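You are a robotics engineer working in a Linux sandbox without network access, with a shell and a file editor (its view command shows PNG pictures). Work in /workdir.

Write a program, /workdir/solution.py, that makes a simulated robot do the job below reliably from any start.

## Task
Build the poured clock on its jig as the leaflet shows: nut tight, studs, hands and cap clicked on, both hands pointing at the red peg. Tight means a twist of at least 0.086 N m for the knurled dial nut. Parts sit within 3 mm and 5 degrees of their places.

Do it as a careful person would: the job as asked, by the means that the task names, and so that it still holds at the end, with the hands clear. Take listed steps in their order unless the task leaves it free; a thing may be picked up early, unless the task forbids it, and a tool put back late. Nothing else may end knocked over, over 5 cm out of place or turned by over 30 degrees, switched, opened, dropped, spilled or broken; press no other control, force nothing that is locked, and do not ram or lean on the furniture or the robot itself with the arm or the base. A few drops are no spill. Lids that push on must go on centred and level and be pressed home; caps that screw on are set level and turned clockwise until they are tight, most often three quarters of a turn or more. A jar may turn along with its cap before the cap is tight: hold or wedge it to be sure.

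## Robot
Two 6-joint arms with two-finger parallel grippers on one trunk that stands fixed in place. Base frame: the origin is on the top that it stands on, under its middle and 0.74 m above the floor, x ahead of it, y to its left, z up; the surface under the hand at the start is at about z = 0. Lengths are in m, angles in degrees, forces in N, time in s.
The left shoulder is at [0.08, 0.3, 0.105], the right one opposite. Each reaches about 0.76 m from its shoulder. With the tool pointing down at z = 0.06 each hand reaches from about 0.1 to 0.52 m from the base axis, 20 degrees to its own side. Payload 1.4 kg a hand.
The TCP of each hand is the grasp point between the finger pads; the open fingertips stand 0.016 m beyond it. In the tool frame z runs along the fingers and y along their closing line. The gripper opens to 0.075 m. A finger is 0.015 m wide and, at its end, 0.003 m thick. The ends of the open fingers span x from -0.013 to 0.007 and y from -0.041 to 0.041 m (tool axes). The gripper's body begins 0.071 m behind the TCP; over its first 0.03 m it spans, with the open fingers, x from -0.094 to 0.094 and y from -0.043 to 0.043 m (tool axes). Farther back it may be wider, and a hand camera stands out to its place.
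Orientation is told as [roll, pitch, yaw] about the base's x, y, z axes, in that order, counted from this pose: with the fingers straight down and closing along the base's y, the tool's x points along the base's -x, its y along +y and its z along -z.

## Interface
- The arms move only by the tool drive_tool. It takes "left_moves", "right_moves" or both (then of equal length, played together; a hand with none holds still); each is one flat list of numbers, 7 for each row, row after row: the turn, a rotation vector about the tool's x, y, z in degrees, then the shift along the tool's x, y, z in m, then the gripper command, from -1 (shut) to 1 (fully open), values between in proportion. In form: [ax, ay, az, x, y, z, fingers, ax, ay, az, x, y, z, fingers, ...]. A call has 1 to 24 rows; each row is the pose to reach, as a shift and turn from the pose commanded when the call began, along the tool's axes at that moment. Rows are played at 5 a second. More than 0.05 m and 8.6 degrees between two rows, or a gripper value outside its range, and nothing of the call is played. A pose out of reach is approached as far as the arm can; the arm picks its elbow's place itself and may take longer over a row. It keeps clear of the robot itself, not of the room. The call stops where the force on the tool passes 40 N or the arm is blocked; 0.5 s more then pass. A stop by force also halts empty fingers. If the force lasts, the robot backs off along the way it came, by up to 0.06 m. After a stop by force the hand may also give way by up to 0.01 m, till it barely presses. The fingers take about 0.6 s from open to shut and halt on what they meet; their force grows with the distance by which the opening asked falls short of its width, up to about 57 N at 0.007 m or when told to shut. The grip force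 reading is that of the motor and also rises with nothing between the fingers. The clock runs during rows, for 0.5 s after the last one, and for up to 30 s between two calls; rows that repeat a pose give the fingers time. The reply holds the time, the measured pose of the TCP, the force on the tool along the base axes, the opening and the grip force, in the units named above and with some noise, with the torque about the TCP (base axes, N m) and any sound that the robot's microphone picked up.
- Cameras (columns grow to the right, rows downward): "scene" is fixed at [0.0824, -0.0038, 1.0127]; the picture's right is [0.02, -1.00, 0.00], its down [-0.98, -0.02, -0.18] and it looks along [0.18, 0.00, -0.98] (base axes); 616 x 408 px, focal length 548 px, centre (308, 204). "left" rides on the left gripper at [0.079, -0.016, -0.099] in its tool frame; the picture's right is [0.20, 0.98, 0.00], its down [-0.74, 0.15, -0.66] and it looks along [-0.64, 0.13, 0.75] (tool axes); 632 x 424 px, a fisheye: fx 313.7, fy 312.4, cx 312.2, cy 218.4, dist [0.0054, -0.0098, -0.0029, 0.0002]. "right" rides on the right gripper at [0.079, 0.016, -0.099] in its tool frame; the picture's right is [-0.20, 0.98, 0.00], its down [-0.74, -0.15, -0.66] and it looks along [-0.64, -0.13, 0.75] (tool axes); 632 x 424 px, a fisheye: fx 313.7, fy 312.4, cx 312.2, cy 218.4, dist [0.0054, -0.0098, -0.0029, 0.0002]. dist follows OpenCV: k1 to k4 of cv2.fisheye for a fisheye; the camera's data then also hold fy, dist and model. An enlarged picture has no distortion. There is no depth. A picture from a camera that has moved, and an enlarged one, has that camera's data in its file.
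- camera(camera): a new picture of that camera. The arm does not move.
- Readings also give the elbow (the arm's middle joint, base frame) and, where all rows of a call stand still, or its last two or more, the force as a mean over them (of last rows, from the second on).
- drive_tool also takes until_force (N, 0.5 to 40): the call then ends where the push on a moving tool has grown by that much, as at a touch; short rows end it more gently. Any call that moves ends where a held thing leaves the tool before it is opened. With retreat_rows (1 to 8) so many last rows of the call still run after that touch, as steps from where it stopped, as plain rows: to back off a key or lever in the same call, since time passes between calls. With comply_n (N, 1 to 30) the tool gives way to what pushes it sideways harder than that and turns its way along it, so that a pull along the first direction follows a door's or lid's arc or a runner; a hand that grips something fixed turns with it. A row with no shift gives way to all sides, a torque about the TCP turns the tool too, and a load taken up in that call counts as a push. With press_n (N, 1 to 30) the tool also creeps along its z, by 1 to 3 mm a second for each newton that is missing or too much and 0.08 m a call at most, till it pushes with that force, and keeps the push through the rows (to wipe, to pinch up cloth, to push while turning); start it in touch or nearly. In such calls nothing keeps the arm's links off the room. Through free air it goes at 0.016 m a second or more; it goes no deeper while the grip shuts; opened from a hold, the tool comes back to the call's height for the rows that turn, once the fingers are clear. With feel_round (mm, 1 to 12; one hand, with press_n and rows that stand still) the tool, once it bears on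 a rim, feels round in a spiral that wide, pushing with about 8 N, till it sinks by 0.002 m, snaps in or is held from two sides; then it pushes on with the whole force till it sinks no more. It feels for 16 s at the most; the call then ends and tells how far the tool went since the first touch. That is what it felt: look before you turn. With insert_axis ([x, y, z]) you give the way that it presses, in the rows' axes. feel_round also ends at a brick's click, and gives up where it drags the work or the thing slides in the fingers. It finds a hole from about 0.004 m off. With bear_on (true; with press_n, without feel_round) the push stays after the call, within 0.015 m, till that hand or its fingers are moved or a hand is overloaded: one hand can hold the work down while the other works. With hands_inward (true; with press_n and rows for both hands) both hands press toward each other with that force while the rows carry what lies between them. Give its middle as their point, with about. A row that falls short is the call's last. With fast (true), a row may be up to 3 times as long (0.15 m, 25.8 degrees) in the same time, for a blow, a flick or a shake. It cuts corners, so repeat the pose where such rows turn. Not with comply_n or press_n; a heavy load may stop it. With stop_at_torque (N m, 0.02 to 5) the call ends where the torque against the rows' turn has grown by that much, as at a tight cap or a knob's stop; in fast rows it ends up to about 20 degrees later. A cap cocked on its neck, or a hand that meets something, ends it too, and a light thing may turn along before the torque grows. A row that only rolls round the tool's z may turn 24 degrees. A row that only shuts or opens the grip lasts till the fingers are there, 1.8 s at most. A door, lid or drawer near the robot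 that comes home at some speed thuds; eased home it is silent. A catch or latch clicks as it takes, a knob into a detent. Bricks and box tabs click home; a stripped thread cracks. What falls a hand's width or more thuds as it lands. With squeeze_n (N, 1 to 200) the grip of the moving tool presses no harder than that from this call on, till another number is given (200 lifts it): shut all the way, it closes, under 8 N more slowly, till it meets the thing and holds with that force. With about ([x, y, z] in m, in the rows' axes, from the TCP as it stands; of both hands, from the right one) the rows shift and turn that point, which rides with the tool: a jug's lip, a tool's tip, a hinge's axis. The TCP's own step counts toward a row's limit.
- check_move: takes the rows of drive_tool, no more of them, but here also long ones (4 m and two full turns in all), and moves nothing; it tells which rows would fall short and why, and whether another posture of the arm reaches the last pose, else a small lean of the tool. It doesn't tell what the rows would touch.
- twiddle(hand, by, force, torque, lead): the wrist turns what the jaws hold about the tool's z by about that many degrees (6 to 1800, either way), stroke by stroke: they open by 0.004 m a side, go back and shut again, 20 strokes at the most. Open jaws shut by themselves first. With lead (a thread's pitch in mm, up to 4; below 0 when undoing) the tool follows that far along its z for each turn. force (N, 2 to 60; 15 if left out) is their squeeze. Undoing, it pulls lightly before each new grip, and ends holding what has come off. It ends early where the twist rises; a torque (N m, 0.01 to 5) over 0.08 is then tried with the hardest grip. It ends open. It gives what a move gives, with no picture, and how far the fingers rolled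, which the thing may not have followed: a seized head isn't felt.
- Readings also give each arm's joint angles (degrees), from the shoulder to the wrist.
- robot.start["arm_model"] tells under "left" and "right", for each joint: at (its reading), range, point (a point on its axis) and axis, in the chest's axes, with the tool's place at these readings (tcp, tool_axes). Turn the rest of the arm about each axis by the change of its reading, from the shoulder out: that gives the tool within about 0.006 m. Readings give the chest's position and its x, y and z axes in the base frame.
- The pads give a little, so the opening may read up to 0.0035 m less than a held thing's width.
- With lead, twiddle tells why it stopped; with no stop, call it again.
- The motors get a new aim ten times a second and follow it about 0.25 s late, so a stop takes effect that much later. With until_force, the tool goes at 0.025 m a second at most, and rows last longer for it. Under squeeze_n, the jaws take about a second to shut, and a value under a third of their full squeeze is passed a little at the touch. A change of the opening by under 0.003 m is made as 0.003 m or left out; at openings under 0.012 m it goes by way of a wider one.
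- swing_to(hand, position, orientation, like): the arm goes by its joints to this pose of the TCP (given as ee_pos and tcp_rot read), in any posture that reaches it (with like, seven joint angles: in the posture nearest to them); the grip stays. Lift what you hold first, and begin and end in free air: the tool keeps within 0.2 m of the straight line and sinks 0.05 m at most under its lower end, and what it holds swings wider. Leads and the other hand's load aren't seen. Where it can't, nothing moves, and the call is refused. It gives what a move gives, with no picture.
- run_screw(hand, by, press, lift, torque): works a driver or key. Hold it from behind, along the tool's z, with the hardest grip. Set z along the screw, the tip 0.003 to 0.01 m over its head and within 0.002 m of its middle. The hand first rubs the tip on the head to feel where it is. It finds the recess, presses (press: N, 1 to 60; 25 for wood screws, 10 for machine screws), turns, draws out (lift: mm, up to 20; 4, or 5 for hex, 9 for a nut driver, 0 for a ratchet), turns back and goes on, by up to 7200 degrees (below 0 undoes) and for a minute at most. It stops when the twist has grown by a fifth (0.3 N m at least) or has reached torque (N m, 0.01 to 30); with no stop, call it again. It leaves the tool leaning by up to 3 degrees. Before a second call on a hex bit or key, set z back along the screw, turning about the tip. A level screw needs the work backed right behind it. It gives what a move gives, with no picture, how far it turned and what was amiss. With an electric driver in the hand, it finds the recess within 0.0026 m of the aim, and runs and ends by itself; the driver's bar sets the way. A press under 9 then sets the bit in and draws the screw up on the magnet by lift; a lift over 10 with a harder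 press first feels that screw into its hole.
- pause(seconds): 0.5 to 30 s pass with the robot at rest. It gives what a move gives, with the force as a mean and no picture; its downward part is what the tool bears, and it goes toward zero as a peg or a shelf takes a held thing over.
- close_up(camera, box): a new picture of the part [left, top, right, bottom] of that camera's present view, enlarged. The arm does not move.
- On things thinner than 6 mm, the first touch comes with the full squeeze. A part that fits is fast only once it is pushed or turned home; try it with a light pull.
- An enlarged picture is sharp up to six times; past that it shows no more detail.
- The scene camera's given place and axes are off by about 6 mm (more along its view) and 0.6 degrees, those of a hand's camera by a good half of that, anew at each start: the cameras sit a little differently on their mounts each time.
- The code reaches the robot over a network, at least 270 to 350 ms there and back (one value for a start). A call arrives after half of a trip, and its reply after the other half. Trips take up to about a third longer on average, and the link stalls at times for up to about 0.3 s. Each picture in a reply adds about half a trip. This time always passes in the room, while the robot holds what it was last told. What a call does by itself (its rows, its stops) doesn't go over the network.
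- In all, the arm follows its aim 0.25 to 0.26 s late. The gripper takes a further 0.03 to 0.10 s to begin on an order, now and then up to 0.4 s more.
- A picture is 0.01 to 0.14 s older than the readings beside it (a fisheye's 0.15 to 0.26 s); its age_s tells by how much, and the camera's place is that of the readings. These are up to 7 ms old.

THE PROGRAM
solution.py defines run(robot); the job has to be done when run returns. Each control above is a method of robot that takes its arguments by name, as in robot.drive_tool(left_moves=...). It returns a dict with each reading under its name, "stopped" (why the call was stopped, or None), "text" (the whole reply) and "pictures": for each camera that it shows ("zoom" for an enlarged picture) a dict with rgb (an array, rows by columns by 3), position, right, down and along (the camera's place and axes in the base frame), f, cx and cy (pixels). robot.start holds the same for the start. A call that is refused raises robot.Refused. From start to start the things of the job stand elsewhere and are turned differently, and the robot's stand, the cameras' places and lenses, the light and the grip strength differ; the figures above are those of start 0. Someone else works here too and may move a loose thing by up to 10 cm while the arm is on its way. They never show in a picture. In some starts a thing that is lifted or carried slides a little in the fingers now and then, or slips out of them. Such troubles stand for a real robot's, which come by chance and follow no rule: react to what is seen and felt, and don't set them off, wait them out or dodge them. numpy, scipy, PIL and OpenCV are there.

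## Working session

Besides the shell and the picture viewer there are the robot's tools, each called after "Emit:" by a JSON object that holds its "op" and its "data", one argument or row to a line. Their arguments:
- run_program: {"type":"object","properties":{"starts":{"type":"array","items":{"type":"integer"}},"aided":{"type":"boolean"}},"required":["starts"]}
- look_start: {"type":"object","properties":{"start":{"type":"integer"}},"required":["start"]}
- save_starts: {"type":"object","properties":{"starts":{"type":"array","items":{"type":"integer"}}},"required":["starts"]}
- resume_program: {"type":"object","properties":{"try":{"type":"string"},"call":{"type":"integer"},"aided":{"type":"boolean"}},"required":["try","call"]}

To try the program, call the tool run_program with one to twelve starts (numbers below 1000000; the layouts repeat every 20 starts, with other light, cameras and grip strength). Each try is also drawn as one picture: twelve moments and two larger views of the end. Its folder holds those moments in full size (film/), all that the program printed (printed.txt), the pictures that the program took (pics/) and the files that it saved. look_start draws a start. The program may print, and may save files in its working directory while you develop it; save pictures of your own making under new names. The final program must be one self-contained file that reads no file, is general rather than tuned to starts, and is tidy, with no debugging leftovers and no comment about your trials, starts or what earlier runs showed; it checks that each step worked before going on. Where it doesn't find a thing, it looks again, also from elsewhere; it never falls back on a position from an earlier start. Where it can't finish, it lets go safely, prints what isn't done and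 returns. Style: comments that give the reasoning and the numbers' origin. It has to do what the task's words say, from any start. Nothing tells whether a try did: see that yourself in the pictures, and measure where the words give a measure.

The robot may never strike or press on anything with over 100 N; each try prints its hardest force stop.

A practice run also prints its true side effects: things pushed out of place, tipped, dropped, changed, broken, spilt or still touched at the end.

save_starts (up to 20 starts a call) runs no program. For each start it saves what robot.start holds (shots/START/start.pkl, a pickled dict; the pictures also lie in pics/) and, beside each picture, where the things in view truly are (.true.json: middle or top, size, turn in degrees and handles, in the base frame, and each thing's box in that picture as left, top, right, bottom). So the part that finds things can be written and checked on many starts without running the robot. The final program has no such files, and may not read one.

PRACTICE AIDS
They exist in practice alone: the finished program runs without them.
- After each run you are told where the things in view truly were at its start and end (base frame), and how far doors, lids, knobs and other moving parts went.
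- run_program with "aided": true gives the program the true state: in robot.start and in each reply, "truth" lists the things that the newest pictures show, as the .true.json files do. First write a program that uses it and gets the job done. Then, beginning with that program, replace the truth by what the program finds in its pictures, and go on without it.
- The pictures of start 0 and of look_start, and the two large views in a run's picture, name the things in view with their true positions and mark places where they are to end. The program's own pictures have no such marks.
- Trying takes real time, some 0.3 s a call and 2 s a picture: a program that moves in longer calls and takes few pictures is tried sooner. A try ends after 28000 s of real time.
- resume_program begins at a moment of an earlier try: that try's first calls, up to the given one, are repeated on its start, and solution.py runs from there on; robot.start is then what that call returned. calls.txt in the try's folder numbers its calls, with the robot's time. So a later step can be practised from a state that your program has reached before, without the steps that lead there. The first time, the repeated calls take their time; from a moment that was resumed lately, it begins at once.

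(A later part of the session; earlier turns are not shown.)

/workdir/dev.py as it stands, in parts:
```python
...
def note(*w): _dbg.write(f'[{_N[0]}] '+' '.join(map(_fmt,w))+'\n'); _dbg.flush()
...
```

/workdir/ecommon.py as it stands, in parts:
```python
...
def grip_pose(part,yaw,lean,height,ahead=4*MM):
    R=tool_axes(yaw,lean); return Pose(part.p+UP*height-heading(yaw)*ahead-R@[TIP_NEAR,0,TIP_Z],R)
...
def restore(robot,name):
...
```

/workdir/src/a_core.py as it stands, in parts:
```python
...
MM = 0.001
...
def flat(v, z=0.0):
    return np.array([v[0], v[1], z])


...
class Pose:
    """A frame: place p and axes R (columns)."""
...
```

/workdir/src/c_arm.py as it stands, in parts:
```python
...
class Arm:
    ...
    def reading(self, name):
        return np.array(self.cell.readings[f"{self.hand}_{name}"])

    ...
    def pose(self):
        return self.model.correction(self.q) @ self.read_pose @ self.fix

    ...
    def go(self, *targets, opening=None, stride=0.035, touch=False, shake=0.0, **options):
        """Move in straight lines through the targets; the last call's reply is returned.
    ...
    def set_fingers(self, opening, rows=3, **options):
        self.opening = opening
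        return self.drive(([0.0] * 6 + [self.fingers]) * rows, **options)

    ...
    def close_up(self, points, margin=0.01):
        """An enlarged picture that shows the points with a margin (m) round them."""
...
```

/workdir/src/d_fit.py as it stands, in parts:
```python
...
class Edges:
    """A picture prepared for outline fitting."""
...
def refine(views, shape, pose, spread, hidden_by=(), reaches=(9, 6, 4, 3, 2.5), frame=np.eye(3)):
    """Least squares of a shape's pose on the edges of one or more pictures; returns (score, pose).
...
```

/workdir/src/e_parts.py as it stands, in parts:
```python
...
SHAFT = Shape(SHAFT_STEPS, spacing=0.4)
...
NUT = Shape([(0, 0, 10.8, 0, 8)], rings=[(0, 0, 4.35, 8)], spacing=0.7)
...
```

```bash
cd /workdir && cat src/b_calib.py dev.py ecommon.py build.sh lg.sh
```

```text
# ---------------------------------------------------------------- self-calibration

def hand_mask(pictures):
    """Pixels of a hand camera that show the room: the gripper and the lens's rim are dark in most pictures."""
    grey = np.percentile([cv2.cvtColor(p.rgb, cv2.COLOR_RGB2GRAY) for p in pictures], 75, axis=0)
    return cv2.erode((grey > 0.6 * np.median(grey[:150])).astype(np.uint8), np.ones((13, 13), np.uint8))


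def landmarks(picture, mask):
    """SIFT points as (pixels, descriptors): of the plain picture, and of the table seen as from straight above."""
    sift = cv2.SIFT_create(900, contrastThreshold=0.02, enable_precise_upscale=True)
    grey = cv2.cvtColor(picture.rgb, cv2.COLOR_RGB2GRAY)
    step, half = 0.8 * MM, 420
    def table(pixels):
        offset = (pixels - half) * [step, -step]
        return flat(picture.pose.p, 0.01) + np.concatenate([offset, 0 * offset[..., :1]], -1)
    grid = np.stack(np.meshgrid(np.arange(2 * half), np.arange(2 * half)), -1)
    source = picture.project(table(grid)).astype(np.float32)
    seen = cv2.remap(mask, source, None, cv2.INTER_NEAREST) * (np.linalg.norm(grid - half, axis=-1) < half)
    plan = cv2.remap(grey, source, None, cv2.INTER_CUBIC)
    found = []
    for image, valid, back in ((grey, mask, lambda uv: uv),
                               (plan, cv2.erode(seen.astype(np.uint8), np.ones((9, 9), np.uint8)),
                                lambda uv: picture.project(table(uv)))):
        points, descriptors = sift.detectAndCompute(image, valid)
        if len(points) < 2:
            found.append((np.zeros((0, 3)), np.zeros((0, 128), np.float32)))
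        else:
            found.append((picture.rays(back(np.array([p.pt for p in points]))), descriptors))
    return found


def tracks_between(pictures):
    """Points seen in three or more pictures, as arrays of (track, picture, ray)."""
    masks = {hand: hand_mask([p for p in pictures if p.hand == hand]) for hand in {p.hand for p in pictures}}
    marks = [landmarks(p, masks[p.hand]) for p in pictures]
    parent = {}
    def root(key):
        while parent.setdefault(key, key) != key:
            key = parent[key]
        return key
    matcher = cv2.BFMatcher()
    for i, j in itertools.combinations(range(len(pictures)), 2):
        pairs = []
        for kind in (0, 1):
            if min(len(marks[i][kind][0]), len(marks[j][kind][0])) > 1:
                pairs += [(kind, m.queryIdx, m.trainIdx)
                          for m, other in matcher.knnMatch(marks[i][kind][1], marks[j][kind][1], k=2)
                          if m.distance < 0.7 * other.distance]
        if len(pairs) < 15:
            continue
        a = np.array([marks[i][kind][0][m] for kind, m, _ in pairs])
        b = np.array([marks[j][kind][0][n] for kind, _, n in pairs])
        _, agree = cv2.findEssentialMat(a[:, :2] / a[:, 2:], b[:, :2] / b[:, 2:], np.eye(3), cv2.RANSAC, 0.999, 0.003)
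        if agree is not None and agree.sum() >= 12:
            for kind, m, n in itertools.compress(pairs, agree.ravel()):
                parent[root((i, kind, m))] = root((j, kind, n))
    groups = {}
    for key in list(parent):
        groups.setdefault(root(key), []).append(key)
    groups = [g for g in groups.values() if len(g) >= 3 and len({key[0] for key in g}) == len(g)]
    seen = [(track, i, marks[i][kind][0][m]) for track, group in enumerate(groups) for i, kind, m in group]
    return [np.array(column) for column in zip(*seen)]


def adjust_bundle(pictures, models, tracks):
    """Fit both arms' errors so that the pictures agree on the points they share, with the table at z = 0.

    Each picture may also lie a little off the model, as the joints have play.
    Returns the median miss in pixels.
    """
    track, shot, ray = tracks
    count, n, k = track.max() + 1, len(pictures), len(ERROR_MEAN)
    spread = np.r_[np.tile(ERROR_SPREAD, 2), np.tile([0.07, 0.07, 0.15, 0.5 * MM, 0.5 * MM, 0.3 * MM], n)]
    mean = np.r_[np.tile(ERROR_MEAN, 2), np.zeros(6 * n)]
    state = np.zeros(len(spread))  # in units of the spread

    def cameras():
        """Poses, and their derivatives (turn in radians, shift) by the state."""
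        values, poses, slope = mean + state * spread, [], np.zeros((n, 6, len(state)))
        for i, picture in enumerate(pictures):
            first, own = k * HANDS.index(picture.hand), slice(2 * k + 6 * i, 2 * k + 6 * i + 6)
            errors, model = values[first:first + k], models[picture.hand]
            pose = model.camera(picture.q, picture.given, errors)
            if i not in slopes:
                nudged = [model.camera(picture.q, picture.given, errors + d) for d in np.diag(0.01 * ERROR_SPREAD)]
                slopes[i] = 100 * np.array([np.r_[np.radians(turn_of(c.R @ pose.R.T)), c.p - pose.p] for c in nudged]).T
            slope[i, :, first:first + k] = slopes[i]
            slope[i, :, own] = np.diag(np.r_[np.radians(spread[own][:3]), spread[own][3:]])
            poses.append(Pose(pose.p + values[own][3:], turn(values[own][:3]) @ pose.R))
        return np.array([c.R for c in poses]), np.array([c.p for c in poses]), slope

    def home_miss(state):
        """The readings are good to some millimetres at the start pose; that ties the fit to the base frame."""
        errors = (mean + state * spread)[:2 * k].reshape(2, k)
        return np.ravel([models[hand].correction(models[hand].home, own) @ models[hand].tool.p - models[hand].tool.p
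                         for hand, own in zip(HANDS, errors)]) / (4 * MM)

    def by_track(values):
        total = np.zeros((count,) + values.shape[1:])
        np.add.at(total, track, values)
        return total

    slopes, points = {}, None
    home_slope = np.array([home_miss(d) - home_miss(state) for d in 0.01 * np.eye(len(state))]).T / 0.01
    # The limit beyond which a miss (radians) counts as a false match shrinks as the fit settles.
    for lap, limit in enumerate([0.05] * 3 + [0.015] * 3 + [0.005] * 3 + [0.002] * 7):
        R, p, slope = cameras()
        sight = np.einsum("nij,nj->ni", R[shot], ray)
        if lap < 4:
            across = np.eye(3) - sight[:, :, None] * sight[:, None, :]
            points = np.linalg.solve(by_track(across) + 1e-4 * np.eye(3),
                                     by_track(across @ p[shot][..., None]) + [[0.35e-4], [0], [0]])[..., 0]
        toward = points[track] - p[shot]
        far = np.maximum(np.linalg.norm(toward, axis=1), 0.05)
        miss = unit(toward) - sight
        size = np.linalg.norm(miss, axis=1)
        weight = 1 / np.sqrt(1 + (size / limit) ** 2) / max(0.002, limit / 3)
        by_point = (np.eye(3) - toward[:, :, None] * toward[:, None, :] / far[:, None, None] ** 2)
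        by_point *= (weight / far)[:, None, None]
        by_camera = np.concatenate([skew(sight) * weight[:, None, None], -by_point], 2)
        miss = (miss * weight[:, None])[..., None]
        point_normal = by_track(by_point.transpose(0, 2, 1) @ by_point) + 4 * np.eye(3)
        point_pull = by_track(by_point.transpose(0, 2, 1) @ miss)
        if lap >= 7:
            # The paint spots are the largest cluster of points near the table's level: hold them to z = 0.
            level = points[:, 2]
            low = level[np.abs(level) < 0.015] if lap < 12 else np.zeros(1)
            top = low[np.argmax((np.abs(low[:, None] - low) < 2 * MM).sum(1))]
            on_table = (np.abs(level - top) < (3 if lap < 12 else 1.5) * MM) / (1 * MM) ** 2
            point_normal[:, 2, 2] += on_table
            point_pull[:, 2, 0] += on_table * level
        # Schur complement: the points are eliminated, leaving a small system in the state.
        camera_normal, camera_pull, mixed = np.zeros((n, 6, n, 6)), np.zeros((n, 6, 1)), np.zeros((count, n, 6, 3))
        np.add.at(camera_normal, (shot, slice(None), shot), by_camera.transpose(0, 2, 1) @ by_camera)
        np.add.at(camera_pull, shot, by_camera.transpose(0, 2, 1) @ miss)
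        mixed[track, shot] = by_camera.transpose(0, 2, 1) @ by_point
        mixed, inverse = mixed.reshape(count, 6 * n, 3), np.linalg.inv(point_normal)
        normal = camera_normal.reshape(6 * n, -1) - np.tensordot(mixed @ inverse, mixed, ([0, 2], [0, 2]))
        pull = camera_pull.ravel() - (mixed @ inverse @ point_pull).sum(0).ravel()
        slope = slope.reshape(6 * n, -1)
        step = -np.linalg.solve(slope.T @ normal @ slope + home_slope.T @ home_slope + np.eye(len(state)),
                                slope.T @ pull + home_slope.T @ home_miss(state) + state)
        state = state + step
        points = points - (inverse @ (point_pull + mixed.transpose(0, 2, 1) @ (slope @ step)[:, None]))[..., 0]
    for i, hand in enumerate(HANDS):
        models[hand].errors = (mean + state * spread)[i * k:(i + 1) * k]
    for picture, axes, place in zip(pictures, *cameras()[:2]):
        picture.pose = Pose(place, axes)
    note("bundle", count, len(track), "table", int((on_table > 0).sum()), "play rms", state[2 * k:].reshape(-1, 6).std(0),
         "\n per pic", np.bincount(shot[size < 0.003], minlength=n), "\n z", np.histogram(points[points[:, 0] < 0.44, 2] / MM, np.arange(-3.5, 40))[0])
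    return float(np.median(size) * pictures[0].focal[0])
# development hooks, appended after the sources
import pickle as _pk, time as _time, os as _os, re as _re
np.set_printoptions(precision=2,suppress=True,linewidth=200)
_dbg=open('dbg.txt','a'); _N=[0]; _CELL=[None]; _P=[0]
def _fmt(w):
    return f'{w:.2f}' if isinstance(w,float) else str(w)
def note(*w): _dbg.write(f'[{_N[0]}] '+' '.join(map(_fmt,w))+'\n'); _dbg.flush()
_call=Cell.call
_log=open('calls.log','a')
def _logged(self,name,**k):
    _CELL[0]=self; t=_time.time(); r=_call(self,name,**k); _N[0]+=1
    if 'truth' in r and r['truth']: self.truth=r['truth']
    o={a:b for a,b in k.items() if not a.endswith('_moves')}
    hs=[h for h in HANDS if h+'_moves' in k or k.get('hand')==h]
    s=f"{_N[0]} {name} {o} "
    for h in hs:
        a=self.arms[h]; m=k.get(h+'_moves')
        s+=f"{h[0]} rows={len(m)//7 if m else 0} last={np.array(m[-7:])*[1,1,1,1e3,1e3,1e3,1] if m else ''} -> p={a.pose.p*1000} z={a.pose.R[:,2]*57.3} F={a.reading('wrist_force')} T={a.reading('ft_torque')} w={a.width*1000:.1f} gf={a.reading('finger_force')} "
    extra=[l for l in r['text'].split('\n') if not _re.match(r'(left|right|chest|clock)[_ :]|taken|[\d.]+ times',l)]
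    _log.write(s+f"t={r.get('clock')} wall={_time.time()-t:.1f} stopped={r['stopped']} {extra if extra else ''}\n"); _log.flush()
    return r
Cell.call=_logged
_placed0=Arm._placed
def _placed1(self,data):
    p=_placed0(self,data); p.n=_N[0]; p.width=self.width
    _os.makedirs('pk',exist_ok=True); _pk.dump(dict(data=data,pose=(p.pose.p,p.pose.R),tool=(p.tool.p,p.tool.R),hand=p.hand,q=p.q,width=p.width,truth=getattr(self.cell,'truth',None)),open(f'pk/{_N[0]:04d}.pkl','wb'))
    return p
Arm._placed=_placed1
_refine0=refine
def refine(views,shape,pose,spread,hidden_by=(),**k):
    sc,P=_refine0(views,shape,pose,spread,hidden_by,**k)
    for v in views:
        p=v.picture
        if hasattr(p,'n'):
            p.ov=getattr(p,'ov',[])+[v.outline(shape,P,hidden_by)[1]]; _pk.dump(p.ov[-4:],open(f'pk/{p.n:04d}.ov','wb'))
    nm=[a for a,b in globals().items() if b is shape and a.isupper()]
    note('  fit',nm[0] if nm else '?',[getattr(v.picture,'n','') for v in views],sc,P.p*1000,turn_of(P.R),'d',(P.p-pose.p)*1000)
    return sc,P
def setup(robot):
    c=Cell(robot); E=_pk.load(open('/workdir/err6.pkl','rb'))
    for h in HANDS:
        a=c.arms[h]; a.model.errors=E[h]
        V=[Edges(a.close_up(a.pose@[0,s*.0385,.01],.014)) for s in(1,-1)]
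        sc,P=refine(V,FINGER,a.pose,[.1,.1,.1,3,3,3],reaches=(30,20,14,9,6,4,3,2.5))
        a.fix=a.pose.inv()@P; note(h,'fix',sc,a.fix.p*1000,turn_of(a.fix.R))
    return c,c.arms['right'],c.arms['left']
def grip_pose(part,yaw,lean,height,ahead=4*MM):
    R=tool_axes(yaw,lean); return Pose(part.p+UP*height-heading(yaw)*ahead-R@[TIP_NEAR,0,TIP_Z],R)
def travel(a,T,level=.098,**k):
    z=max(level,T.p[2]); h=a.pose
    a.go(Pose(flat(h.p,max(h.p[2],level)),h.R),Pose(flat(T.p,z),T.R),T,**k)
def corners(shape,pose): return pose@(np.vstack([shape.fixed,shape.spine]) if shape.rounding else shape.fixed)[::5,:3]
def fit(a,shape,pose,reach,spread,pts=None,hidden_by=(),e=None):
    e=e or Edges(a.close_up(corners(shape,pose) if pts is None else pts,reach+.002))
    pose=search(e,shape,[pose],reach,hidden_by)[0][1]
    return refine([e],shape,pose,spread,hidden_by)
def pick(a,shape,pose,yaw,lean,height,width,top,squeeze,ahead=4*MM,spread=(0,0,0,3,3,0),free=False):
    G=grip_pose(pose,yaw,lean,height,ahead)
    travel(a,G.moved(UP*(top+.008)),opening=min(width+.012,.075))
    y0=bearing(pose.R[:,0]); sc,pose=fit(a,shape,pose,.006,spread); yaw+=wrap(bearing(pose.R[:,0])-y0)
    G=grip_pose(pose,yaw,lean,height,ahead)
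    a.go(G.moved(UP*.003),stride=.008); a.go(G,shake=.3); note('miss',(a.pose.p-G.p)*1000)
    sc,pose=fit(a,shape,pose,.002,spread)
    a.set_fingers(0,7,squeeze_n=squeeze)
    sc,pose=fit(a,shape,pose,.002,spread); held=a.pose.inv()@pose; note('held',held.p*1000)
    a.go(a.pose.moved(UP*.012),stride=.004)
    sc,pose=refine([Edges(a.close_up(corners(shape,a.pose@held),.004))],shape,a.pose@held,[2,2,1,1,1,.3]); held=a.pose.inv()@pose; note('held',held.p*1000)
    return held
import copy
def save(c,name,**k):
    st=dict(k,arms={h:{x:v for x,v in a.__dict__.items() if x!='cell'} for h,a in c.arms.items()},spec=c.spec,lens=c.lens,mount=c.mount,n=_N[0])
    def enc(o):
        if isinstance(o,Pose): return ('Pose',o.p,o.R)
        if isinstance(o,ArmModel): return ('Model',enc(o.__dict__))
        if isinstance(o,dict): return {a:enc(b) for a,b in o.items()}
        return o
    _pk.dump(enc(st),open(f'/workdir/st_{name}.pkl','wb')); note('SAVED',name,_N[0])
def restore(robot,name):
    def dec(o):
        if isinstance(o,tuple) and isinstance(o[0],str) and o[0]=='Pose': return Pose(o[1],o[2])
        if isinstance(o,tuple) and isinstance(o[0],str) and o[0]=='Model': m=ArmModel.__new__(ArmModel); m.__dict__=dec(o[1]); return m
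        if isinstance(o,dict): return {a:dec(b) for a,b in o.items()}
        return o
    st=dec(_pk.load(open(f'/workdir/st_{name}.pkl','rb'))); c=Cell.__new__(Cell); c.robot=robot; c.readings=robot.start; c.spec,c.lens,c.mount=st['spec'],st['lens'],st['mount']; c.arms={}
    for h in HANDS: a=c.arms[h]=Arm.__new__(Arm); a.__dict__=st['arms'][h]; a.cell=c
    _N[0]=st['n']; return c,c.arms['right'],c.arms['left'],st
def line_up(a,shape,held,target,where,seat,height,pts,tries=5,within=.35*MM,spread=(0,0,0,1.5,1.5,.3),hspread=(1,1,.5,.5,.5,.2),also=()):
    for i in range(tries):
        e=Edges(a.close_up(np.vstack([corners(shape,a.pose@held),where@np.array(pts)*MM if 0 else where@(np.array(pts)*MM)]),.004))
        sc,P=refine([e],shape,a.pose@held,hspread,[(target,where),*also]); held=a.pose.inv()@P
        hid=[(shape,P),*also]
        where=search(e,target,[where],.002,hid)[0][1]; sc,where=refine([e],target,where,spread,hid)
        T=seat(where)@held.inv(); miss=(T.p-a.pose.p)[:2]; note('lineup',miss*1000,(a.pose.p-T.p)[2]*1000,turn_of(T.R@a.pose.R.T))
        if length(miss)<within: break
        a.go(T.moved(UP*height),shake=.4)
    return held,where,T
def lower(a,T,steps,past=.002,shake=0):
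    for h in steps:
        a.go(T.moved(UP*h),stride=.001 if shake else .002,touch=True,shake=shake); shake=0; note('at',h*1000,(a.pose.p-T.p)*1000,a.reading('wrist_force'))
        if a.pose.p[2]-T.p[2]>h+.003: return False
    a.go(T.moved(-UP*past),stride=.002,touch=True); note('end',(a.pose.p-T.p)*1000,a.reading('wrist_force')); return True
def release(a,w,up):
    a.go(a.pose,touch=True); a.set_fingers(w,4); a.go(a.pose.moved(UP*up),stride=.01)
#!/bin/bash
# build.sh [extra.py]: dev build; build.sh final: final build
cd /workdir
if [ "$1" = final ]; then python3 mkfinal.py; else cat src/*.py dev.py $1 > solution.py; fi
python3 -m py_compile solution.py
#!/bin/bash
d=$(ls -d /workdir/runs/* | tail -1); [ -n "$1" ] && d=$(ls -d /workdir/runs/$1* | tail -1)
grep -v FINGER $d/dbg.txt | cut -c1-200; grep -E "squeeze|press_n|twiddle|stopped=[^N]|\['" $d/calls.log | grep -v close_up | sed -E 's/last=\[[^]]*\]//; s/wall=[0-9.]+//' | cut -c1-600
```

```bash
cd /workdir && cat e6.py e8.py sh.py lib.py dims.py tr.py; ls runs; ./lg.sh 015; nproc; free -g
```

```text
exec(open('/workdir/ecommon.py').read())
def face_grip(face,k,s,w,lean=35,d=.0028):
    a=bearing(face.R[:,0])+90*k; Rt=tool_axes(a+90*s,lean); t=np.tan(np.radians(lean))
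    mid=face.p+heading(a)*(.062+w/2)+UP*(.005-d)-heading(a+90*s)*d*(1/t-t)/2
    return Pose(mid-Rt@[.006,0,.016],Rt)
def run(robot):
    c,R,L=setup(robot)
    jig=Pose([.3128,-.0023,0])
    held=pick(R,MOVEMENT,Pose([.370,-.418,0],turn([0,0,-15])),75,15,.004,.056,.02,30,spread=(0,0,3,3,3,.7))
    seat=lambda j:j@Pose([0,0,.018])
    travel(R,(seat(jig)@held.inv()).moved(UP*.012),shake=.4)
    held,jig,T=line_up(R,MOVEMENT,held,JIG,jig,seat,.012,[(50,50,20),(-50,-50,20),(50,-50,20),(-50,50,20)],spread=(0,0,1,2,2,.5),within=.0005)
    lower(R,T,[.005],shake=.3)
    release(R,.066,.04)
    e=Edges(R.close_up(jig.p+UP*.03,.05)); sc,jig=refine([e],JIG,jig,(0,0,1,2,2,.5),[(MOVEMENT,seat(jig))])
    sc,mov=fit(R,MOVEMENT,seat(jig),.002,(0,0,1,2,2,.0),hidden_by=[(JIG,jig)],e=e); off=jig.inv()@mov
    held=pick(R,WASHER,Pose([.307,-.253,.016]),20,15,.0,.028,.004,10)
    seat=lambda m:Pose(m@[0,0,.016],turn([0,0,30]))
    travel(R,(seat(mov)@held.inv()).moved(UP*.043),shake=.4)
    held,mov,T=line_up(R,WASHER,held,MOVEMENT,mov,seat,.043,[(0,0,14),(0,0,55)],tries=2,within=.0015)
    R.go(T.moved(UP*.021),stride=.004,shake=.3)
    held,mov,T=line_up(R,WASHER,held,MOVEMENT,mov,seat,.021,[(0,0,14),(0,0,55)])
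    lower(R,T,[.015,.005],.001,shake=.3)
    release(R,.038,.045)
    travel(R,Pose([.22,-.42,.11],tool_axes(-30,15)))
    # face
    face=Pose([.3085,.2282,.031],turn([0,0,-8.8])); k,s=3,1
    G=face_grip(face,k,s,.031); L.go(G.moved(UP*.06),opening=.031)
    sc,face=fit(L,FACE,face,.004,[.2,.2,2,3,3,1],pts=face@np.array([[0,-.09,0],[0,0,0],[.06,0,0],[-.06,0,0]]))
    L.settle(face_grip(face,k,s,.031).moved(UP*.006))
    e=Edges(L.close_up(face@np.array([[0,-.09,0],[0,-.06,0],[0,0,0],[-.06,0,0]]),.012)); sc,face=refine([e],FACE,face,[.1,.1,.3,2,2,.5])
    G=face_grip(face,k,s,.031); L.go(G.moved(-UP*.001),stride=.001,touch=True,shake=.3); note('miss',(L.pose.p-G.p)*1000)
    L.set_fingers(0,8,squeeze_n=35)
    held=L.pose.inv()@face; L.go(L.pose.moved(UP*.015),stride=.003)
    e=Edges(L.close_up(corners(FACE,L.pose@held),.004)); P=search(e,FACE,[L.pose@held],.004)[0][1]; sc,P=refine([e],FACE,P,[1,1,1,2,2,1]); held=L.pose.inv()@P
    seat=lambda j:Pose((j@off)@[0,0,.02],j.R)
    T=seat(jig)@held.inv(); travel(L,T.moved(UP*.040),level=T.p[2]+.042,stride=.02,shake=.4)
    pts=[(-50,50,20),(-50,-50,20),(-90,75,18),(-90,-75,18)]
    held,jig,T=line_up(L,FACE,held,JIG,jig,seat,.04,pts,tries=2,within=.0015,spread=(0,0,1,2,2,.5),also=[(MOVEMENT,jig@off)])
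    L.go(T.moved(UP*.017),stride=.003,shake=.3)
    held,jig,T=line_up(L,FACE,held,JIG,jig,seat,.017,pts,tries=3,within=.0005,spread=(0,0,1,2,2,.5),also=[(MOVEMENT,jig@off)])
    e=Edges(L.close_up(jig.p+UP*.062,.012)); refine([e],FACE,L.pose@held,[0,0,0,1,1,.2],[(SHAFT,jig@off)]); refine([e],SHAFT,jig@off,[0,0,0,1,1,.2],[(FACE,L.pose@held)])
    lower(L,T,[.011,.005],.002,shake=.3); L.close_up(corners(FACE,L.pose@held),.004)
    release(L,.031,.05); L.close_up(corners(FACE,seat(jig)),.004)
    travel(L,Pose([.22,.42,.11],tool_axes(30,15)))
    save(c,'face',mov=jig@off,jig=jig)
exec(open('/workdir/ecommon.py').read())
def run(robot):
    c,R,L,st=restore(robot,'face'); mov,jig=st['mov'],st['jig']; face=Pose(mov@[0,0,.02],jig.R)
    held=pick(R,NUT,Pose([.2525,-.3375,.009]),30,0,.002,.022,.008,30,ahead=6*MM)
    seat=lambda m:Pose(m@[0,0,.025],turn([0,0,40]))
    travel(R,(seat(mov)@held.inv()).moved(UP*.033),level=.096,shake=.4)
    held,mov,T=line_up(R,NUT,held,SHAFT,mov,seat,.033,[(0,0,20),(0,0,55)],tries=2,within=.0015,also=[(FACE,face)])
    R.go(T.moved(UP*.012),stride=.004,shake=.3)
    held,mov,T=line_up(R,NUT,held,SHAFT,mov,seat,.012,[(0,0,20),(0,0,55)],also=[(FACE,face)])
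    lower(R,T,[.006,.003],0,shake=.3); R.close_up(mov@[0,0,.04],.02)
    save(c,'nut0',mov=mov,jig=jig,held=held,T=T)
    for i in range(3):
        r=c.call('twiddle',hand='right',by=360,force=15,torque=.1,lead=1.0); note(r['text'][:600],(R.pose.p-T.p)*1000); R.close_up(mov@[0,0,.04],.02)
import sys
from lib import *
# sh.py run cols scale n... : montage of pictures (all if none; negative = last n)
r=None if sys.argv[1]=='-' else sys.argv[1]; ns=[int(x) for x in sys.argv[4:]]
allns=[int(os.path.basename(f)[:4]) for f in sorted(glob.glob(rundir(r)+'/pk/*.pkl'))]
if not ns: ns=allns
elif ns[0]<0: ns=allns[ns[0]:]
elif len(ns)==3 and ns[1]==0: ns=[n for n in allns if ns[0]<=n<=ns[2]]
ims=[]
for n in ns:
    im=bgr(load(r,n),.8); f=f'{rundir(r)}/pk/{n:04d}.ov'
    if os.path.exists(f) and not os.environ.get('NOOV'):
        for i,uv in enumerate(pickle.load(open(f,'rb'))): dots(im,uv,[(0,255,0),(255,0,255),(0,128,255),(255,255,0)][i%4])
    ims.append(im)
mont(ims,'v/a.png',int(sys.argv[2]),float(sys.argv[3])); print(ns)
import glob,pickle,sys,os
exec(''.join(open(f).read() for f in sorted(glob.glob('/workdir/src/*.py'))))
np.set_printoptions(precision=2,suppress=True,linewidth=200)
def note(*w): print(*[f'{x:.2f}' if isinstance(x,float) else x for x in w])
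from mont import mont
def rundir(r=None):
    return sorted(glob.glob('/workdir/runs/*' if r is None else f'/workdir/runs/{int(r):03d}_*'))[-1]
def load(r,n=None):
    if n is None: return [load(r,int(os.path.basename(f)[:4])) for f in sorted(glob.glob(rundir(r)+'/pk/*.pkl'))]
    d=pickle.load(open(f'{rundir(r)}/pk/{n:04d}.pkl','rb')); p=Picture(d['data']); p.pose=Pose(*d['pose']); p.tool=Pose(*d['tool'])
    p.hand=d['hand']; p.q=d['q']; p.width=p.opening=d['width']; p.n=n; p.truth=d['truth']; return p
def bgr(p,gamma=1,label=True):
    im=(255*(p.rgb[:,:,::-1]/255.)**gamma).astype(np.uint8).copy()
    if label and hasattr(p,'n'): cv2.putText(im,str(p.n),(5,22),0,0.8,(0,255,255),2)
    return im
def dots(im,uv,col=(0,255,0),r=1):
    for u in np.reshape(uv,(-1,2)):
        if np.all(np.abs(u)<5000): cv2.circle(im,tuple(int(round(x*16)) for x in u),int(r*16),col,-1,cv2.LINE_AA,4)
    return im
def overlay(p,items,gamma=1,im=None):
    im=bgr(p,gamma) if im is None else im; e=Edges(p)
    for it in items: dots(im,e.outline(*it)[1])
    return im
class FakeRobot:
    def __init__(s,n=6): s.start=pickle.load(open(f'/workdir/shots/{n}/start.pkl','rb'))
from lib import *
E=pickle.load(open('err6.pkl','rb')); S=pickle.load(open('shots/6/start.pkl','rb'))
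chest=Pose(S['chest position'],np.transpose(S['chest axes'])); M={h:ArmModel(S['arm_model'][h],chest) for h in HANDS}
def ld(n):
    p=load(7,n); m=M[p.hand]; rel=p.pose.inv()@p.tool; m.errors=E[p.hand]; p.pose=m.camera(p.q,p.given); p.tool=p.pose@rel; return p
def dims(make,x0,pics,poses,spread,sig=.5,reach=.003,hidden=lambda P:()):
    """dims shared, a pose per view"""
    V=[Edges(p) for p in pics]; x=dict(x0); keys=list(x); nk=len(keys); spread=np.array(spread,float)
    if isinstance(poses,Pose): poses=[poses]*len(V)
    first=[search(v,make(**x),[p],reach)[0][1] for v,p in zip(V,poses)]; state=np.zeros(nk+6*len(V))
    for reach in (9,7,5,4,3,2.5,2.5,2.5):
        x={k:x0[k]+sig*s for k,s in zip(keys,state)}; sh=make(**x); rows=[]
        poses=[nudged(f,state[nk+6*i:nk+6*i+6]*spread) for i,f in enumerate(first)]
        for i,(e,pose) in enumerate(zip(V,poses)):
            pts,pix,nor=e.outline(sh,pose,hidden(pose)); off,w=e.offsets(pix,nor,reach); J=np.zeros((len(pts),len(state)))
            for j,k in enumerate(keys):
                s2=make(**{**x,k:x[k]+0.01}); p2=pose@s2.edges(pose.inv()@e.picture.pose.p)[0]
                d=np.linalg.norm(pts[:,None]-p2[None],axis=2); m=d.argmin(1); ok=d.min(1)<0.03e-3
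                J[:,j]=sig*ok*np.sum((e.picture.project(p2[m])-pix)*nor,1)/0.01
            for j,b in enumerate(np.diag(spread)):
                m=np.radians(np.cross(b[:3],pts-pose.p))+b[3:]*MM; J[:,nk+6*i+j]=100*np.sum((e.picture.project(pts+0.01*m)-pix)*nor,1)
            rows.append(np.c_[J,off,w])
        rows=np.vstack(rows); J,off,w=rows[:,:-2],rows[:,-2],rows[:,-1]; st=np.zeros(J.shape[1])
        for _ in range(6):
            t=w/(1+((off-J@st)/(0.3*reach))**2)**2/4; st=np.linalg.solve(J.T*t@J+np.eye(len(st)),J.T*t@off-state)
        state+=st
    print({k:round(float(v),2) for k,v in x.items()})
    for p,P in zip(pics,poses): print('   ',p.n,P.p*1000,turn_of(P.R))
    return [overlay(p,[(sh,P,hidden(P))],.6) for p,P in zip(pics,poses)]
import json,sys,pickle
def truth(i):
    out=[]
    for c in ['scene','right','left']:
        for t in json.load(open(f'shots/{i}/pics/000_{c}.true.json'))['things']:
            if not any(o['name']==t['name'] and o['centre']==t['centre'] for o in out): out.append(t)
    return out
if __name__=='__main__':
  for i in range(20):
    print('---',i)
    s=''
    for t in sorted(truth(i),key=lambda t:t['name']):
        n=t['name']
        if 'shirt' in n or 'shorts' in n: continue
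        n={'clock jig':'jig','clock movement':'mov','rubber washer':'wash','poured clock face':'face','knurled dial nut':'nut','hour stud':'stud','short hour hand':'hour','long minute hand':'min','centre cap':'cap','clock parts board':'pb','clock face board':'fb'}.get(n,n)
        s+=f"{n}({t['centre'][0]*1000:.0f},{t['centre'][1]*1000:.0f},{t['centre'][2]*1000:.0f} y{t.get('yaw',0):.0f}"+(f" T{t['tilt']}" if t.get('tilt') else '')+") "
    print(s)
002_start11
003_start6
004_start6
005_start6
006_start6
007_start6
008_start6
009_start6
009_start8
010_start6
011_start6
012_start6
013_start6
014_start6
015_start6
[72]   fit NUT [72] 0.74 [ 253.32 -337.74    9.  ] [0. 0. 0.] d [0.16 0.04 0.  ]
[74] miss [ 0.06 -0.37 -0.67]
[75]   fit NUT [75] 0.70 [ 253.18 -337.82    9.  ] [0. 0. 0.] d [ 0.03 -0.03  0.  ]
[77]   fit NUT [77] 0.65 [ 253.88 -338.77    9.  ] [0. 0. 0.] d [-0.01  0.14  0.  ]
[77] held [-0.13 -0.96 17.32]
[79]   fit NUT [79] 0.72 [ 253.98 -338.84   20.51] [-0.5  -0.17 -0.1 ] d [0.28 0.43 0.01]
[79] held [-0.59 -0.73 17.32]
[82]   fit NUT [82] 0.66 [313.28  -2.96  74.96] [ 0.26  0.2  40.  ] d [ 0.31 -0.49 -0.04]
[82]   fit SHAFT [82] 0.64 [312.31  -3.77  17.76] [0.   0.   0.19] d [-0.04  0.08 -0.03]
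[82] lineup [-1.06 -0.76] 32.20 [-0.17 -0.27 -0.  ]
[84]   fit NUT [84] 0.60 [312.47  -3.47  55.01] [ 0.01 -0.13 40.11] d [ 0.29 -0.    0.02]
[84]   fit SHAFT [84] 0.58 [311.58  -3.5   17.77] [0.   0.   0.19] d [ 0.21 -0.1   0.  ]
[84] lineup [-0.86 -0.01] 12.24 [-0.05  0.12 -0.11]
[86]   fit NUT [86] 0.63 [311.55  -3.4   54.8 ] [-0.09  0.   40.01] d [0.02 0.05 0.01]
[86]   fit SHAFT [86] 0.60 [312.04  -3.82  17.77] [0.   0.   0.19] d [-0.1   0.03  0.  ]
[86] lineup [ 0.49 -0.45] 12.03 [ 0.08  0.03 -0.01]
[88]   fit NUT [88] 0.62 [312.03  -3.77  55.71] [ 0.08 -0.24 40.11] d [-0.24 -0.21 -0.04]
[88]   fit SHAFT [88] 0.57 [311.3   -4.49  17.75] [0.   0.   0.19] d [-0.06 -0.22 -0.02]
[88] lineup [-0.68 -0.67] 12.95 [-0.15  0.19 -0.11]
[90]   fit NUT [90] 0.58 [310.99  -4.55  53.57] [ 0.14  0.12 40.01] d [0.24 0.09 0.04]
[90]   fit SHAFT [90] 0.56 [311.81  -4.36  17.75] [0.   0.   0.19] d [-0.21 -0.07  0.  ]
[90] lineup [0.78 0.22] 10.82 [-0.09 -0.15 -0.01]
[92]   fit NUT [92] 0.61 [311.31  -4.06  54.87] [-0.23  0.03 40.1 ] d [-0.03  0.02 -0.01]
[92]   fit SHAFT [92] 0.55 [311.78  -3.78  17.76] [0.   0.   0.19] d [0.19 0.01 0.  ]
[92] lineup [0.48 0.21] 12.12 [ 0.22  0.05 -0.1 ]
[94] at 6.00 [0.14 0.48 5.39] [-2.3 -3.1 -2.9]
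[95] at 3.00 [0.35 0.16 4.9 ] [4.9 5.5 6.3]
[96] end [-0.04  0.58  4.06] [4.8 5.4 9.5]
[97] SAVED nut0 97
[98] clock: 233.8
left_ee_pos: [0.2241, 0.4243, 0.1143]
left_tcp_rot: [0.4, -16.6, 30.3]
left_wrist_force: [0.0, 1.0, -0.6]
left_ft_torque: [0.04, 0.03, 0.0]
left_grip_width: 0.0305
left_finger_force: 0.0
left_joint angles: [-37.0, -20.6, 0.0, 123.2, 60.8, 88.5, -6.4]
left_elbow: [0.0019, 0.2561, 0.3519]
right_ee_pos: [0.3161, -0.0132, 0.0641]
right_tcp_rot: [-4.1, 0.6, -76.4]
right_wrist_force: [-3.1, -1.6, 0.3]
right_ft_torque: [0.01, 0.02, 0.03]
right_grip_width: 0.0212
right_finger_force: 13.5
right_joint angles: [41.4, 23.9, 0.0, 89.7, 69.8, 87.5, 117.6]
right_elbow: [0.1551, -0.2159, 0.3461]
 [ 4.63 -3.54  5.25]
[100] clock: 257.5
left_ee_pos: [0.2241, 0.4242, 0.1143]
left_tcp_rot: [0.4, -16.6, 30.3]
left_wrist_force: [-0.4, -0.4, 0.0]
left_ft_torque: [0.02, -0.01, 0.03]
left_grip_width: 0.0305
left_finger_force: 0.0
left_joint angles: [-37.0, -20.6, 0.0, 123.2, 60.8, 88.5, -6.4]
left_elbow: [0.0019, 0.2561, 0.3519]
right_ee_pos: [0.3177, -0.0179, 0.0662]
right_tcp_rot: [-5.2, 0.9, -77.3]
right_wrist_force: [-0.3, -0.2, 1.0]
right_ft_torque: [-0.03, -0.07, 0.0]
right_grip_width: 0.021
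right_finger_force: 11.8
right_joint angles: [40.4, 24.0, 0.0, 89.2, 71.0, 86.8, 117.5]
right_elbow: [0.157, -0.2169, 0.346] [ 6.32 -8.44  7.12]
[102] clock: 288.0
left_ee_pos: [0.2241, 0.4241, 0.1143]
left_tcp_rot: [0.4, -16.6, 30.2]
left_wrist_force: [-0.1, -0.5, 0.0]
left_mean force: [0.19, 0.01, -0.16]
left_ft_torque: [0.01, -0.01, 0.02]
left_grip_width: 0.0305
left_finger_force: 0.1
left_joint angles: [-37.0, -20.6, 0.0, 123.2, 60.8, 88.5, -6.5]
left_elbow: [0.0019, 0.2561, 0.3519]
right_ee_pos: [0.3176, -0.0259, 0.0635]
right_tcp_rot: [-6.1, 0.3, -78.1]
right_wrist_force: [0.2, 0.2, 0.5]
right_mean force: [0.29, -0.26, 0.15]
right_ft_torque: [0.0, 0.02, 0.02]
right_grip_width: 0.0
right_finger_force: 0.0
right_joint angles: [39.5, 23.8 [  6.42 -16.62   4.21]
76 drive_tool {'squeeze_n': 30} r rows=7  -> p=[ 253.28 -338.     26.32] z=[  0.03  -0.01 -57.3 ] F=[-0.1  0.   0.1] T=[ 0.01 -0.01  0.  ] w=21.0 gf=25.8 t=157.6  stopped=None 
98 twiddle {'hand': 'right', 'by': 360, 'force': 15, 'torque': 0.1, 'lead': 1.0} r rows=0 last= -> p=[315.06  -7.14  65.35] z=[ -0.91   0.2  -57.29] F=[-3.1 -1.6  0.3] T=[0.01 0.02 0.03] w=21.2 gf=13.5 t=233.8  stopped=the arm has no room for the strokes ['fingers rolled: 123.0', 'strokes: 5', 'stopped: the arm has no room for the strokes']
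100 twiddle {'hand': 'right', 'by': 360, 'force': 15, 'torque': 0.1, 'lead': 1.0} r rows=0 last= -> p=[316.75 -12.04  67.22] z=[ -2.03   0.25 -57.26] F=[-0.3 -0.2  1. ] T=[-0.03 -0.07  0.  ] w=21.0 gf=11.8 t=257.5  stopped=the arm has no room for the strokes ['fingers rolled: 3.0', 'strokes: 3', 'stopped: the arm has no room for the strokes']
102 twiddle {'hand': 'right', 'by': 360, 'force': 15, 'torque': 0.1, 'lead': 1.0} r rows=0 last= -> p=[316.84 -20.22  64.31] z=[ -2.77  -0.5  -57.23] F=[0.2 0.2 0.5] T=[0.   0.02 0.02] w=0.0 gf=0.0 t=288.0  stopped=the grip shut on nothing ['fingers rolled: 2.0', 'strokes: 2', 'stopped: the grip shut on nothing']
2
               total        used        free      shared  buff/cache   available
Mem:               3           0           3           0           0           3
Swap:              0           0           0
```

View /workdir/start0/pics/000_scene.png

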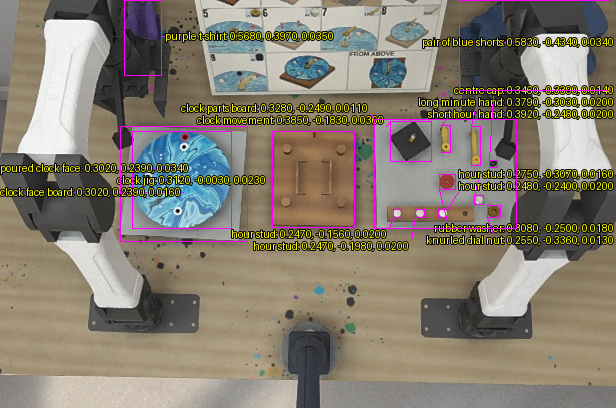

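```bash
cd /workdir && tail -12 runs/015_start6/calls.txt | cut -c1-150; cat > e9.py <<'EOF'
exec(open('/workdir/ecommon.py').read())
def run(robot):
    c,R,L,st=restore(robot,'nut0'); mov,jig,held=st['mov'],st['jig'],st['held']; face=Pose(mov@[0,0,.02],jig.R)
    nut=R.pose@held
    def tq():
        F,T=R.reading('wrist_force'),R.reading('ft_torque'); P=R.pose
        return F,T,float((T+np.cross(P.R@[.043,0,0],F))[2])
    def stroke(y0,y1,z,**k):
        ys=np.linspace(y0,y1,int(abs(y1-y0)/6.9)+2)[1:]
        return R.go(*[grip_pose(Pose(flat(nut.p,z)),y,0,.002,6*MM) for y in ys],**k)
    def look():
        nonlocal nut
        e=Edges(R.close_up(mov@[0,0,.035],.018))
        sc,nut=refine([e],NUT,nut,[0,0,0,1,1,1],[(SHAFT,mov)])
    y=40
    for i in range(5):
        for y1 in np.linspace(y,-55,4)[1:]:
            r=stroke(y,y1,nut.p[2]-.002,touch=True); y=y1; note('turn',y,R.pose.p*1000,*tq(),R.width*1000,r['stopped'])
        R.go(R.pose,touch=True); R.set_fingers(.030,4); look()
        stroke(y,155,nut.p[2]); y=155; R.go(grip_pose(nut,y,0,.002,6*MM),shake=.3); look()
        R.set_fingers(0,7,squeeze_n=8)
EOF
./build.sh e9.py
```

```text
92 192.1 s close_up
93 196.3 s drive_tool
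94 200.2 s drive_tool
95 201.5 s drive_tool
96 203.1 s drive_tool
97 203.4 s close_up
98 233.8 s twiddle
99 234.1 s close_up
100 257.5 s twiddle
101 257.9 s close_up
102 288.0 s twiddle
103 288.4 s close_up
```

Emit:
{"op": "resume_program", "data": {
  "try": "015_start6",
  "call": 97
}}

```text
start 6: the program ran to its end; ended at 346 s after 55 calls; force stops 0; side effects: ck nut is still touched; picture: runs/016_start6/film.png
truly, at the start (base frame, m): clock jig middle [0.312, -0.003, 0.023], turned -90.0 degrees; clock movement middle [0.369, -0.418, 0.027], turned -15.0 degrees; rubber washer middle [0.307, -0.253, 0.018], turned -90.0 degrees; poured clock face middle [0.308, 0.227, 0.034], turned -99.0 degrees; knurled dial nut middle [0.252, -0.338, 0.013], turned -90.0 degrees; hour stud middle [0.247, -0.158, 0.02], turned -90.0 degrees; hour stud middle [0.247, -0.2, 0.02], turned -90.0 degrees; hour stud middle [0.247, -0.242, 0.02], turned -90.0 degrees; hour stud middle [0.247, -0.284, 0.02], turned -90.0 degrees; short hour hand middle [0.391, -0.253, 0.02], turned -90.0 degrees; long minute hand middle [0.377, -0.308, 0.02], turned -90.0 degrees; centre cap middle [0.291, -0.302, 0.014], turned 52.0 degrees; clock parts board middle [0.327, -0.253, 0.011], turned -90.0 degrees; clock face board middle [0.308, 0.227, 0.016], turned -99.0 degrees; purple t-shirt middle [0.568, 0.397, 0.035], its own corners (two of the hem, then the upper outer ends) [[0.649, 0.392, 0.002], [0.573, 0.374, 0.001], [0.552, 0.495, 0.001], [0.629, 0.324, 0.003]], the middle of its top edge [0.476, 0.45, 0.002], 17% lying open; pair of blue shorts middle [0.583, -0.434, 0.034], its own corners (two of the hem, then the upper outer ends) [[0.629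, -0.444, 0.001], [0.62, -0.315, 0.001], [0.516, -0.316, 0.006], [0.49, -0.464, 0.002]], the middle of its top edge [0.563, -0.358, 0.001], 18% lying open
truly, at the end (base frame, m): clock jig middle [0.312, -0.003, 0.023], turned -90.0 degrees; clock movement middle [0.313, -0.002, 0.045], turned 0.0 degrees; poured clock face middle [0.313, -0.002, 0.041], turned -91.0 degrees; knurled dial nut middle [0.313, -0.002, 0.049], turned 80.0 degrees; hour stud middle [0.247, -0.158, 0.02], turned -90.0 degrees; hour stud middle [0.247, -0.2, 0.02], turned -90.0 degrees; hour stud middle [0.247, -0.242, 0.02], turned -90.0 degrees; hour stud middle [0.247, -0.284, 0.02], turned -90.0 degrees; short hour hand middle [0.391, -0.253, 0.02], turned -90.0 degrees; long minute hand middle [0.377, -0.308, 0.02], turned -90.0 degrees; centre cap middle [0.291, -0.302, 0.014], turned 52.0 degrees; clock face board middle [0.308, 0.227, 0.016], turned -99.0 degrees; clock leaflet middle [0.566, 0.002, 0.133], turned -85.0 degrees; clock parts board middle [0.327, -0.253, 0.011], turned -90.0 degrees; purple t-shirt middle [0.568, 0.397, 0.035], its own corners (two of the hem, then the upper outer ends) [[0.649, 0.392, 0.002], [0.573, 0.374, 0.001], [0.552, 0.495, 0.001], [0.629, 0.324, 0.003]], the middle of its top edge [0.476, 0.45, 0.002], 17% lying open
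```

```bash
cd /workdir && ./lg.sh; python3 sh.py - 5 .5
```

```text
[98] turn 8.33 [311.37  -2.94  64.62] [4.4 3.6 7.4] [-0.01 -0.05  0.04] -0.08 21.00 None
[99] turn -23.33 [311.6   -3.16  64.42] [3.7 3.5 5.4] [-0.09 -0.04  0.07] -0.13 21.00 None
[100] turn -55.00 [311.69  -3.55  64.1 ] [4.3 1.9 4.7] [-0.06 -0.02  0.01] -0.19 21.00 None
[103]   fit NUT [103] 0.57 [311.34  -3.29  46.79] [ 0.25 -0.5  40.11] d [-0.11 -0.11 -0.12]
[107]   fit NUT [107] 0.50 [311.26  -3.31  47.23] [ 0.25 -0.5  40.11] d [-0.09 -0.02  0.44]
[109] turn 85.00 [311.46  -3.45  64.38] [-5.1 -5.3  0.1] [ 0.1  -0.01  0.04] -0.16 21.50 None
[110] turn 15.00 [311.81  -2.14  64.42] [3.2 3.8 4.3] [ 0.03 -0.04  0.02] -0.10 21.50 None
[111] turn -55.00 [312.15  -2.62  64.02] [4.3 2.4 3.4] [-0.08 -0.06  0.04] -0.17 21.50 None
[114]   fit NUT [114] 0.08 [311.22  -3.5   47.21] [ 0.25 -0.5  40.11] d [-0.03 -0.19 -0.02]
[118]   fit NUT [118] 0.11 [311.37  -3.48  47.42] [ 0.25 -0.5  40.11] d [0.15 0.02 0.22]
[120] turn 85.00 [311.76  -3.38  65.2 ] [-3.5 -4.1  2. ] [ 0.02 -0.01  0.03] -0.11 21.50 None
[121] turn 15.00 [312.14  -3.1   63.73] [3.5 4.3 3.3] [-0.01 -0.07  0.05] -0.09 20.90 None
[122] turn -55.00 [312.12  -2.77  63.77] [4.4 3.7 4.7] [-0.09 -0.05  0.05] -0.20 20.90 None
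[125]   fit NUT [125] 0.06 [311.41  -3.36  47.53] [ 0.25 -0.5  40.11] d [0.05 0.12 0.11]
[129]   fit NUT [129] 0.12 [311.46  -3.11  47.14] [ 0.25 -0.5  40.11] d [ 0.05  0.25 -0.39]
[131] turn 85.00 [312.11  -2.64  65.69] [-4.1 -4.6  2.8] [ 0.09 -0.06  0.05] -0.11 21.00 None
[132] turn 15.00 [312.83  -2.29  65.29] [-2.9 -4.2  1.7] [ 0.02 -0.09  0.07] 0.21 21.00 None
[133] turn -55.00 [312.32  -2.23  64.84] [4.6 1.8 5.5] [ 0.01 -0.05  0.04] -0.17 21.00 None
[136]   fit NUT [136] 0.06 [311.47  -3.18  47.12] [ 0.25 -0.5  40.11] d [ 0.01 -0.07 -0.02]
[140]   fit NUT [140] 0.07 [311.54  -3.23  46.91] [ 0.25 -0.5  40.11] d [ 0.07 -0.05 -0.21]
[142] turn 85.00 [311.84  -2.45  64.53] [-5.1 -5.7 -0.2] [ 0.02 -0.06  0.06] -0.14 20.90 None
[143] turn 15.00 [312.62  -1.74  64.42] [4.5 4.7 4.3] [ 0.01 -0.07  0.06] -0.08 20.90 None
[144] turn -55.00 [312.56  -2.34  64.32] [2.9 1.6 4.1] [-0.03 -0.03  0.09] -0.05 20.90 None
[147]   fit NUT [147] 0.07 [311.44  -2.98  47.01] [ 0.25 -0.5  40.11] d [-0.1   0.25  0.1 ]
[151]   fit NUT [151] 0.09 [311.62  -2.81  46.74] [ 0.25 -0.5  40.11] d [ 0.18  0.16 -0.26]
108 drive_tool {'squeeze_n': 8} r rows=7  -> p=[310.99  -4.03  64.96] z=[ -0.11  -0.05 -57.3 ] F=[-1.5 -2.1 -0.3] T=[-0.03 -0.03  0.  ] w=21.5 gf=7.9 t=229.9  stopped=None 
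119 drive_tool {'squeeze_n': 8} r rows=7  -> p=[311.38  -3.82  65.93] z=[  0.16   0.05 -57.3 ] F=[-0.5 -0.3  0.6] T=[ 0.01 -0.01  0.  ] w=21.6 gf=5.7 t=258.7  stopped=None 
130 drive_tool {'squeeze_n': 8} r rows=7  -> p=[311.82  -4.13  66.22] z=[ -0.19  -0.24 -57.3 ] F=[-1.8 -0.7  0.6] T=[0.02 0.01 0.02] w=21.0 gf=6.2 t=288.0  stopped=None 
141 drive_tool {'squeeze_n': 8} r rows=7  -> p=[311.07  -3.52  65.09] z=[  0.03  -0.   -57.3 ] F=[-0.4 -0.8 -0.1] T=[ 0.02 -0.02 -0.01] w=20.9 gf=10.9 t=316.8  stopped=None 
152 drive_tool {'squeeze_n': 8} r rows=7  -> p=[311.27  -4.02  64.59] z=[  0.11  -0.04 -57.3 ] F=[2.5 3.6 0.8] T=[-0.07  0.02 -0.02] w=20.9 gf=11.1 t=345.8  stopped=None 
[103, 107, 114, 118, 125, 129, 136, 140, 147, 151]
```

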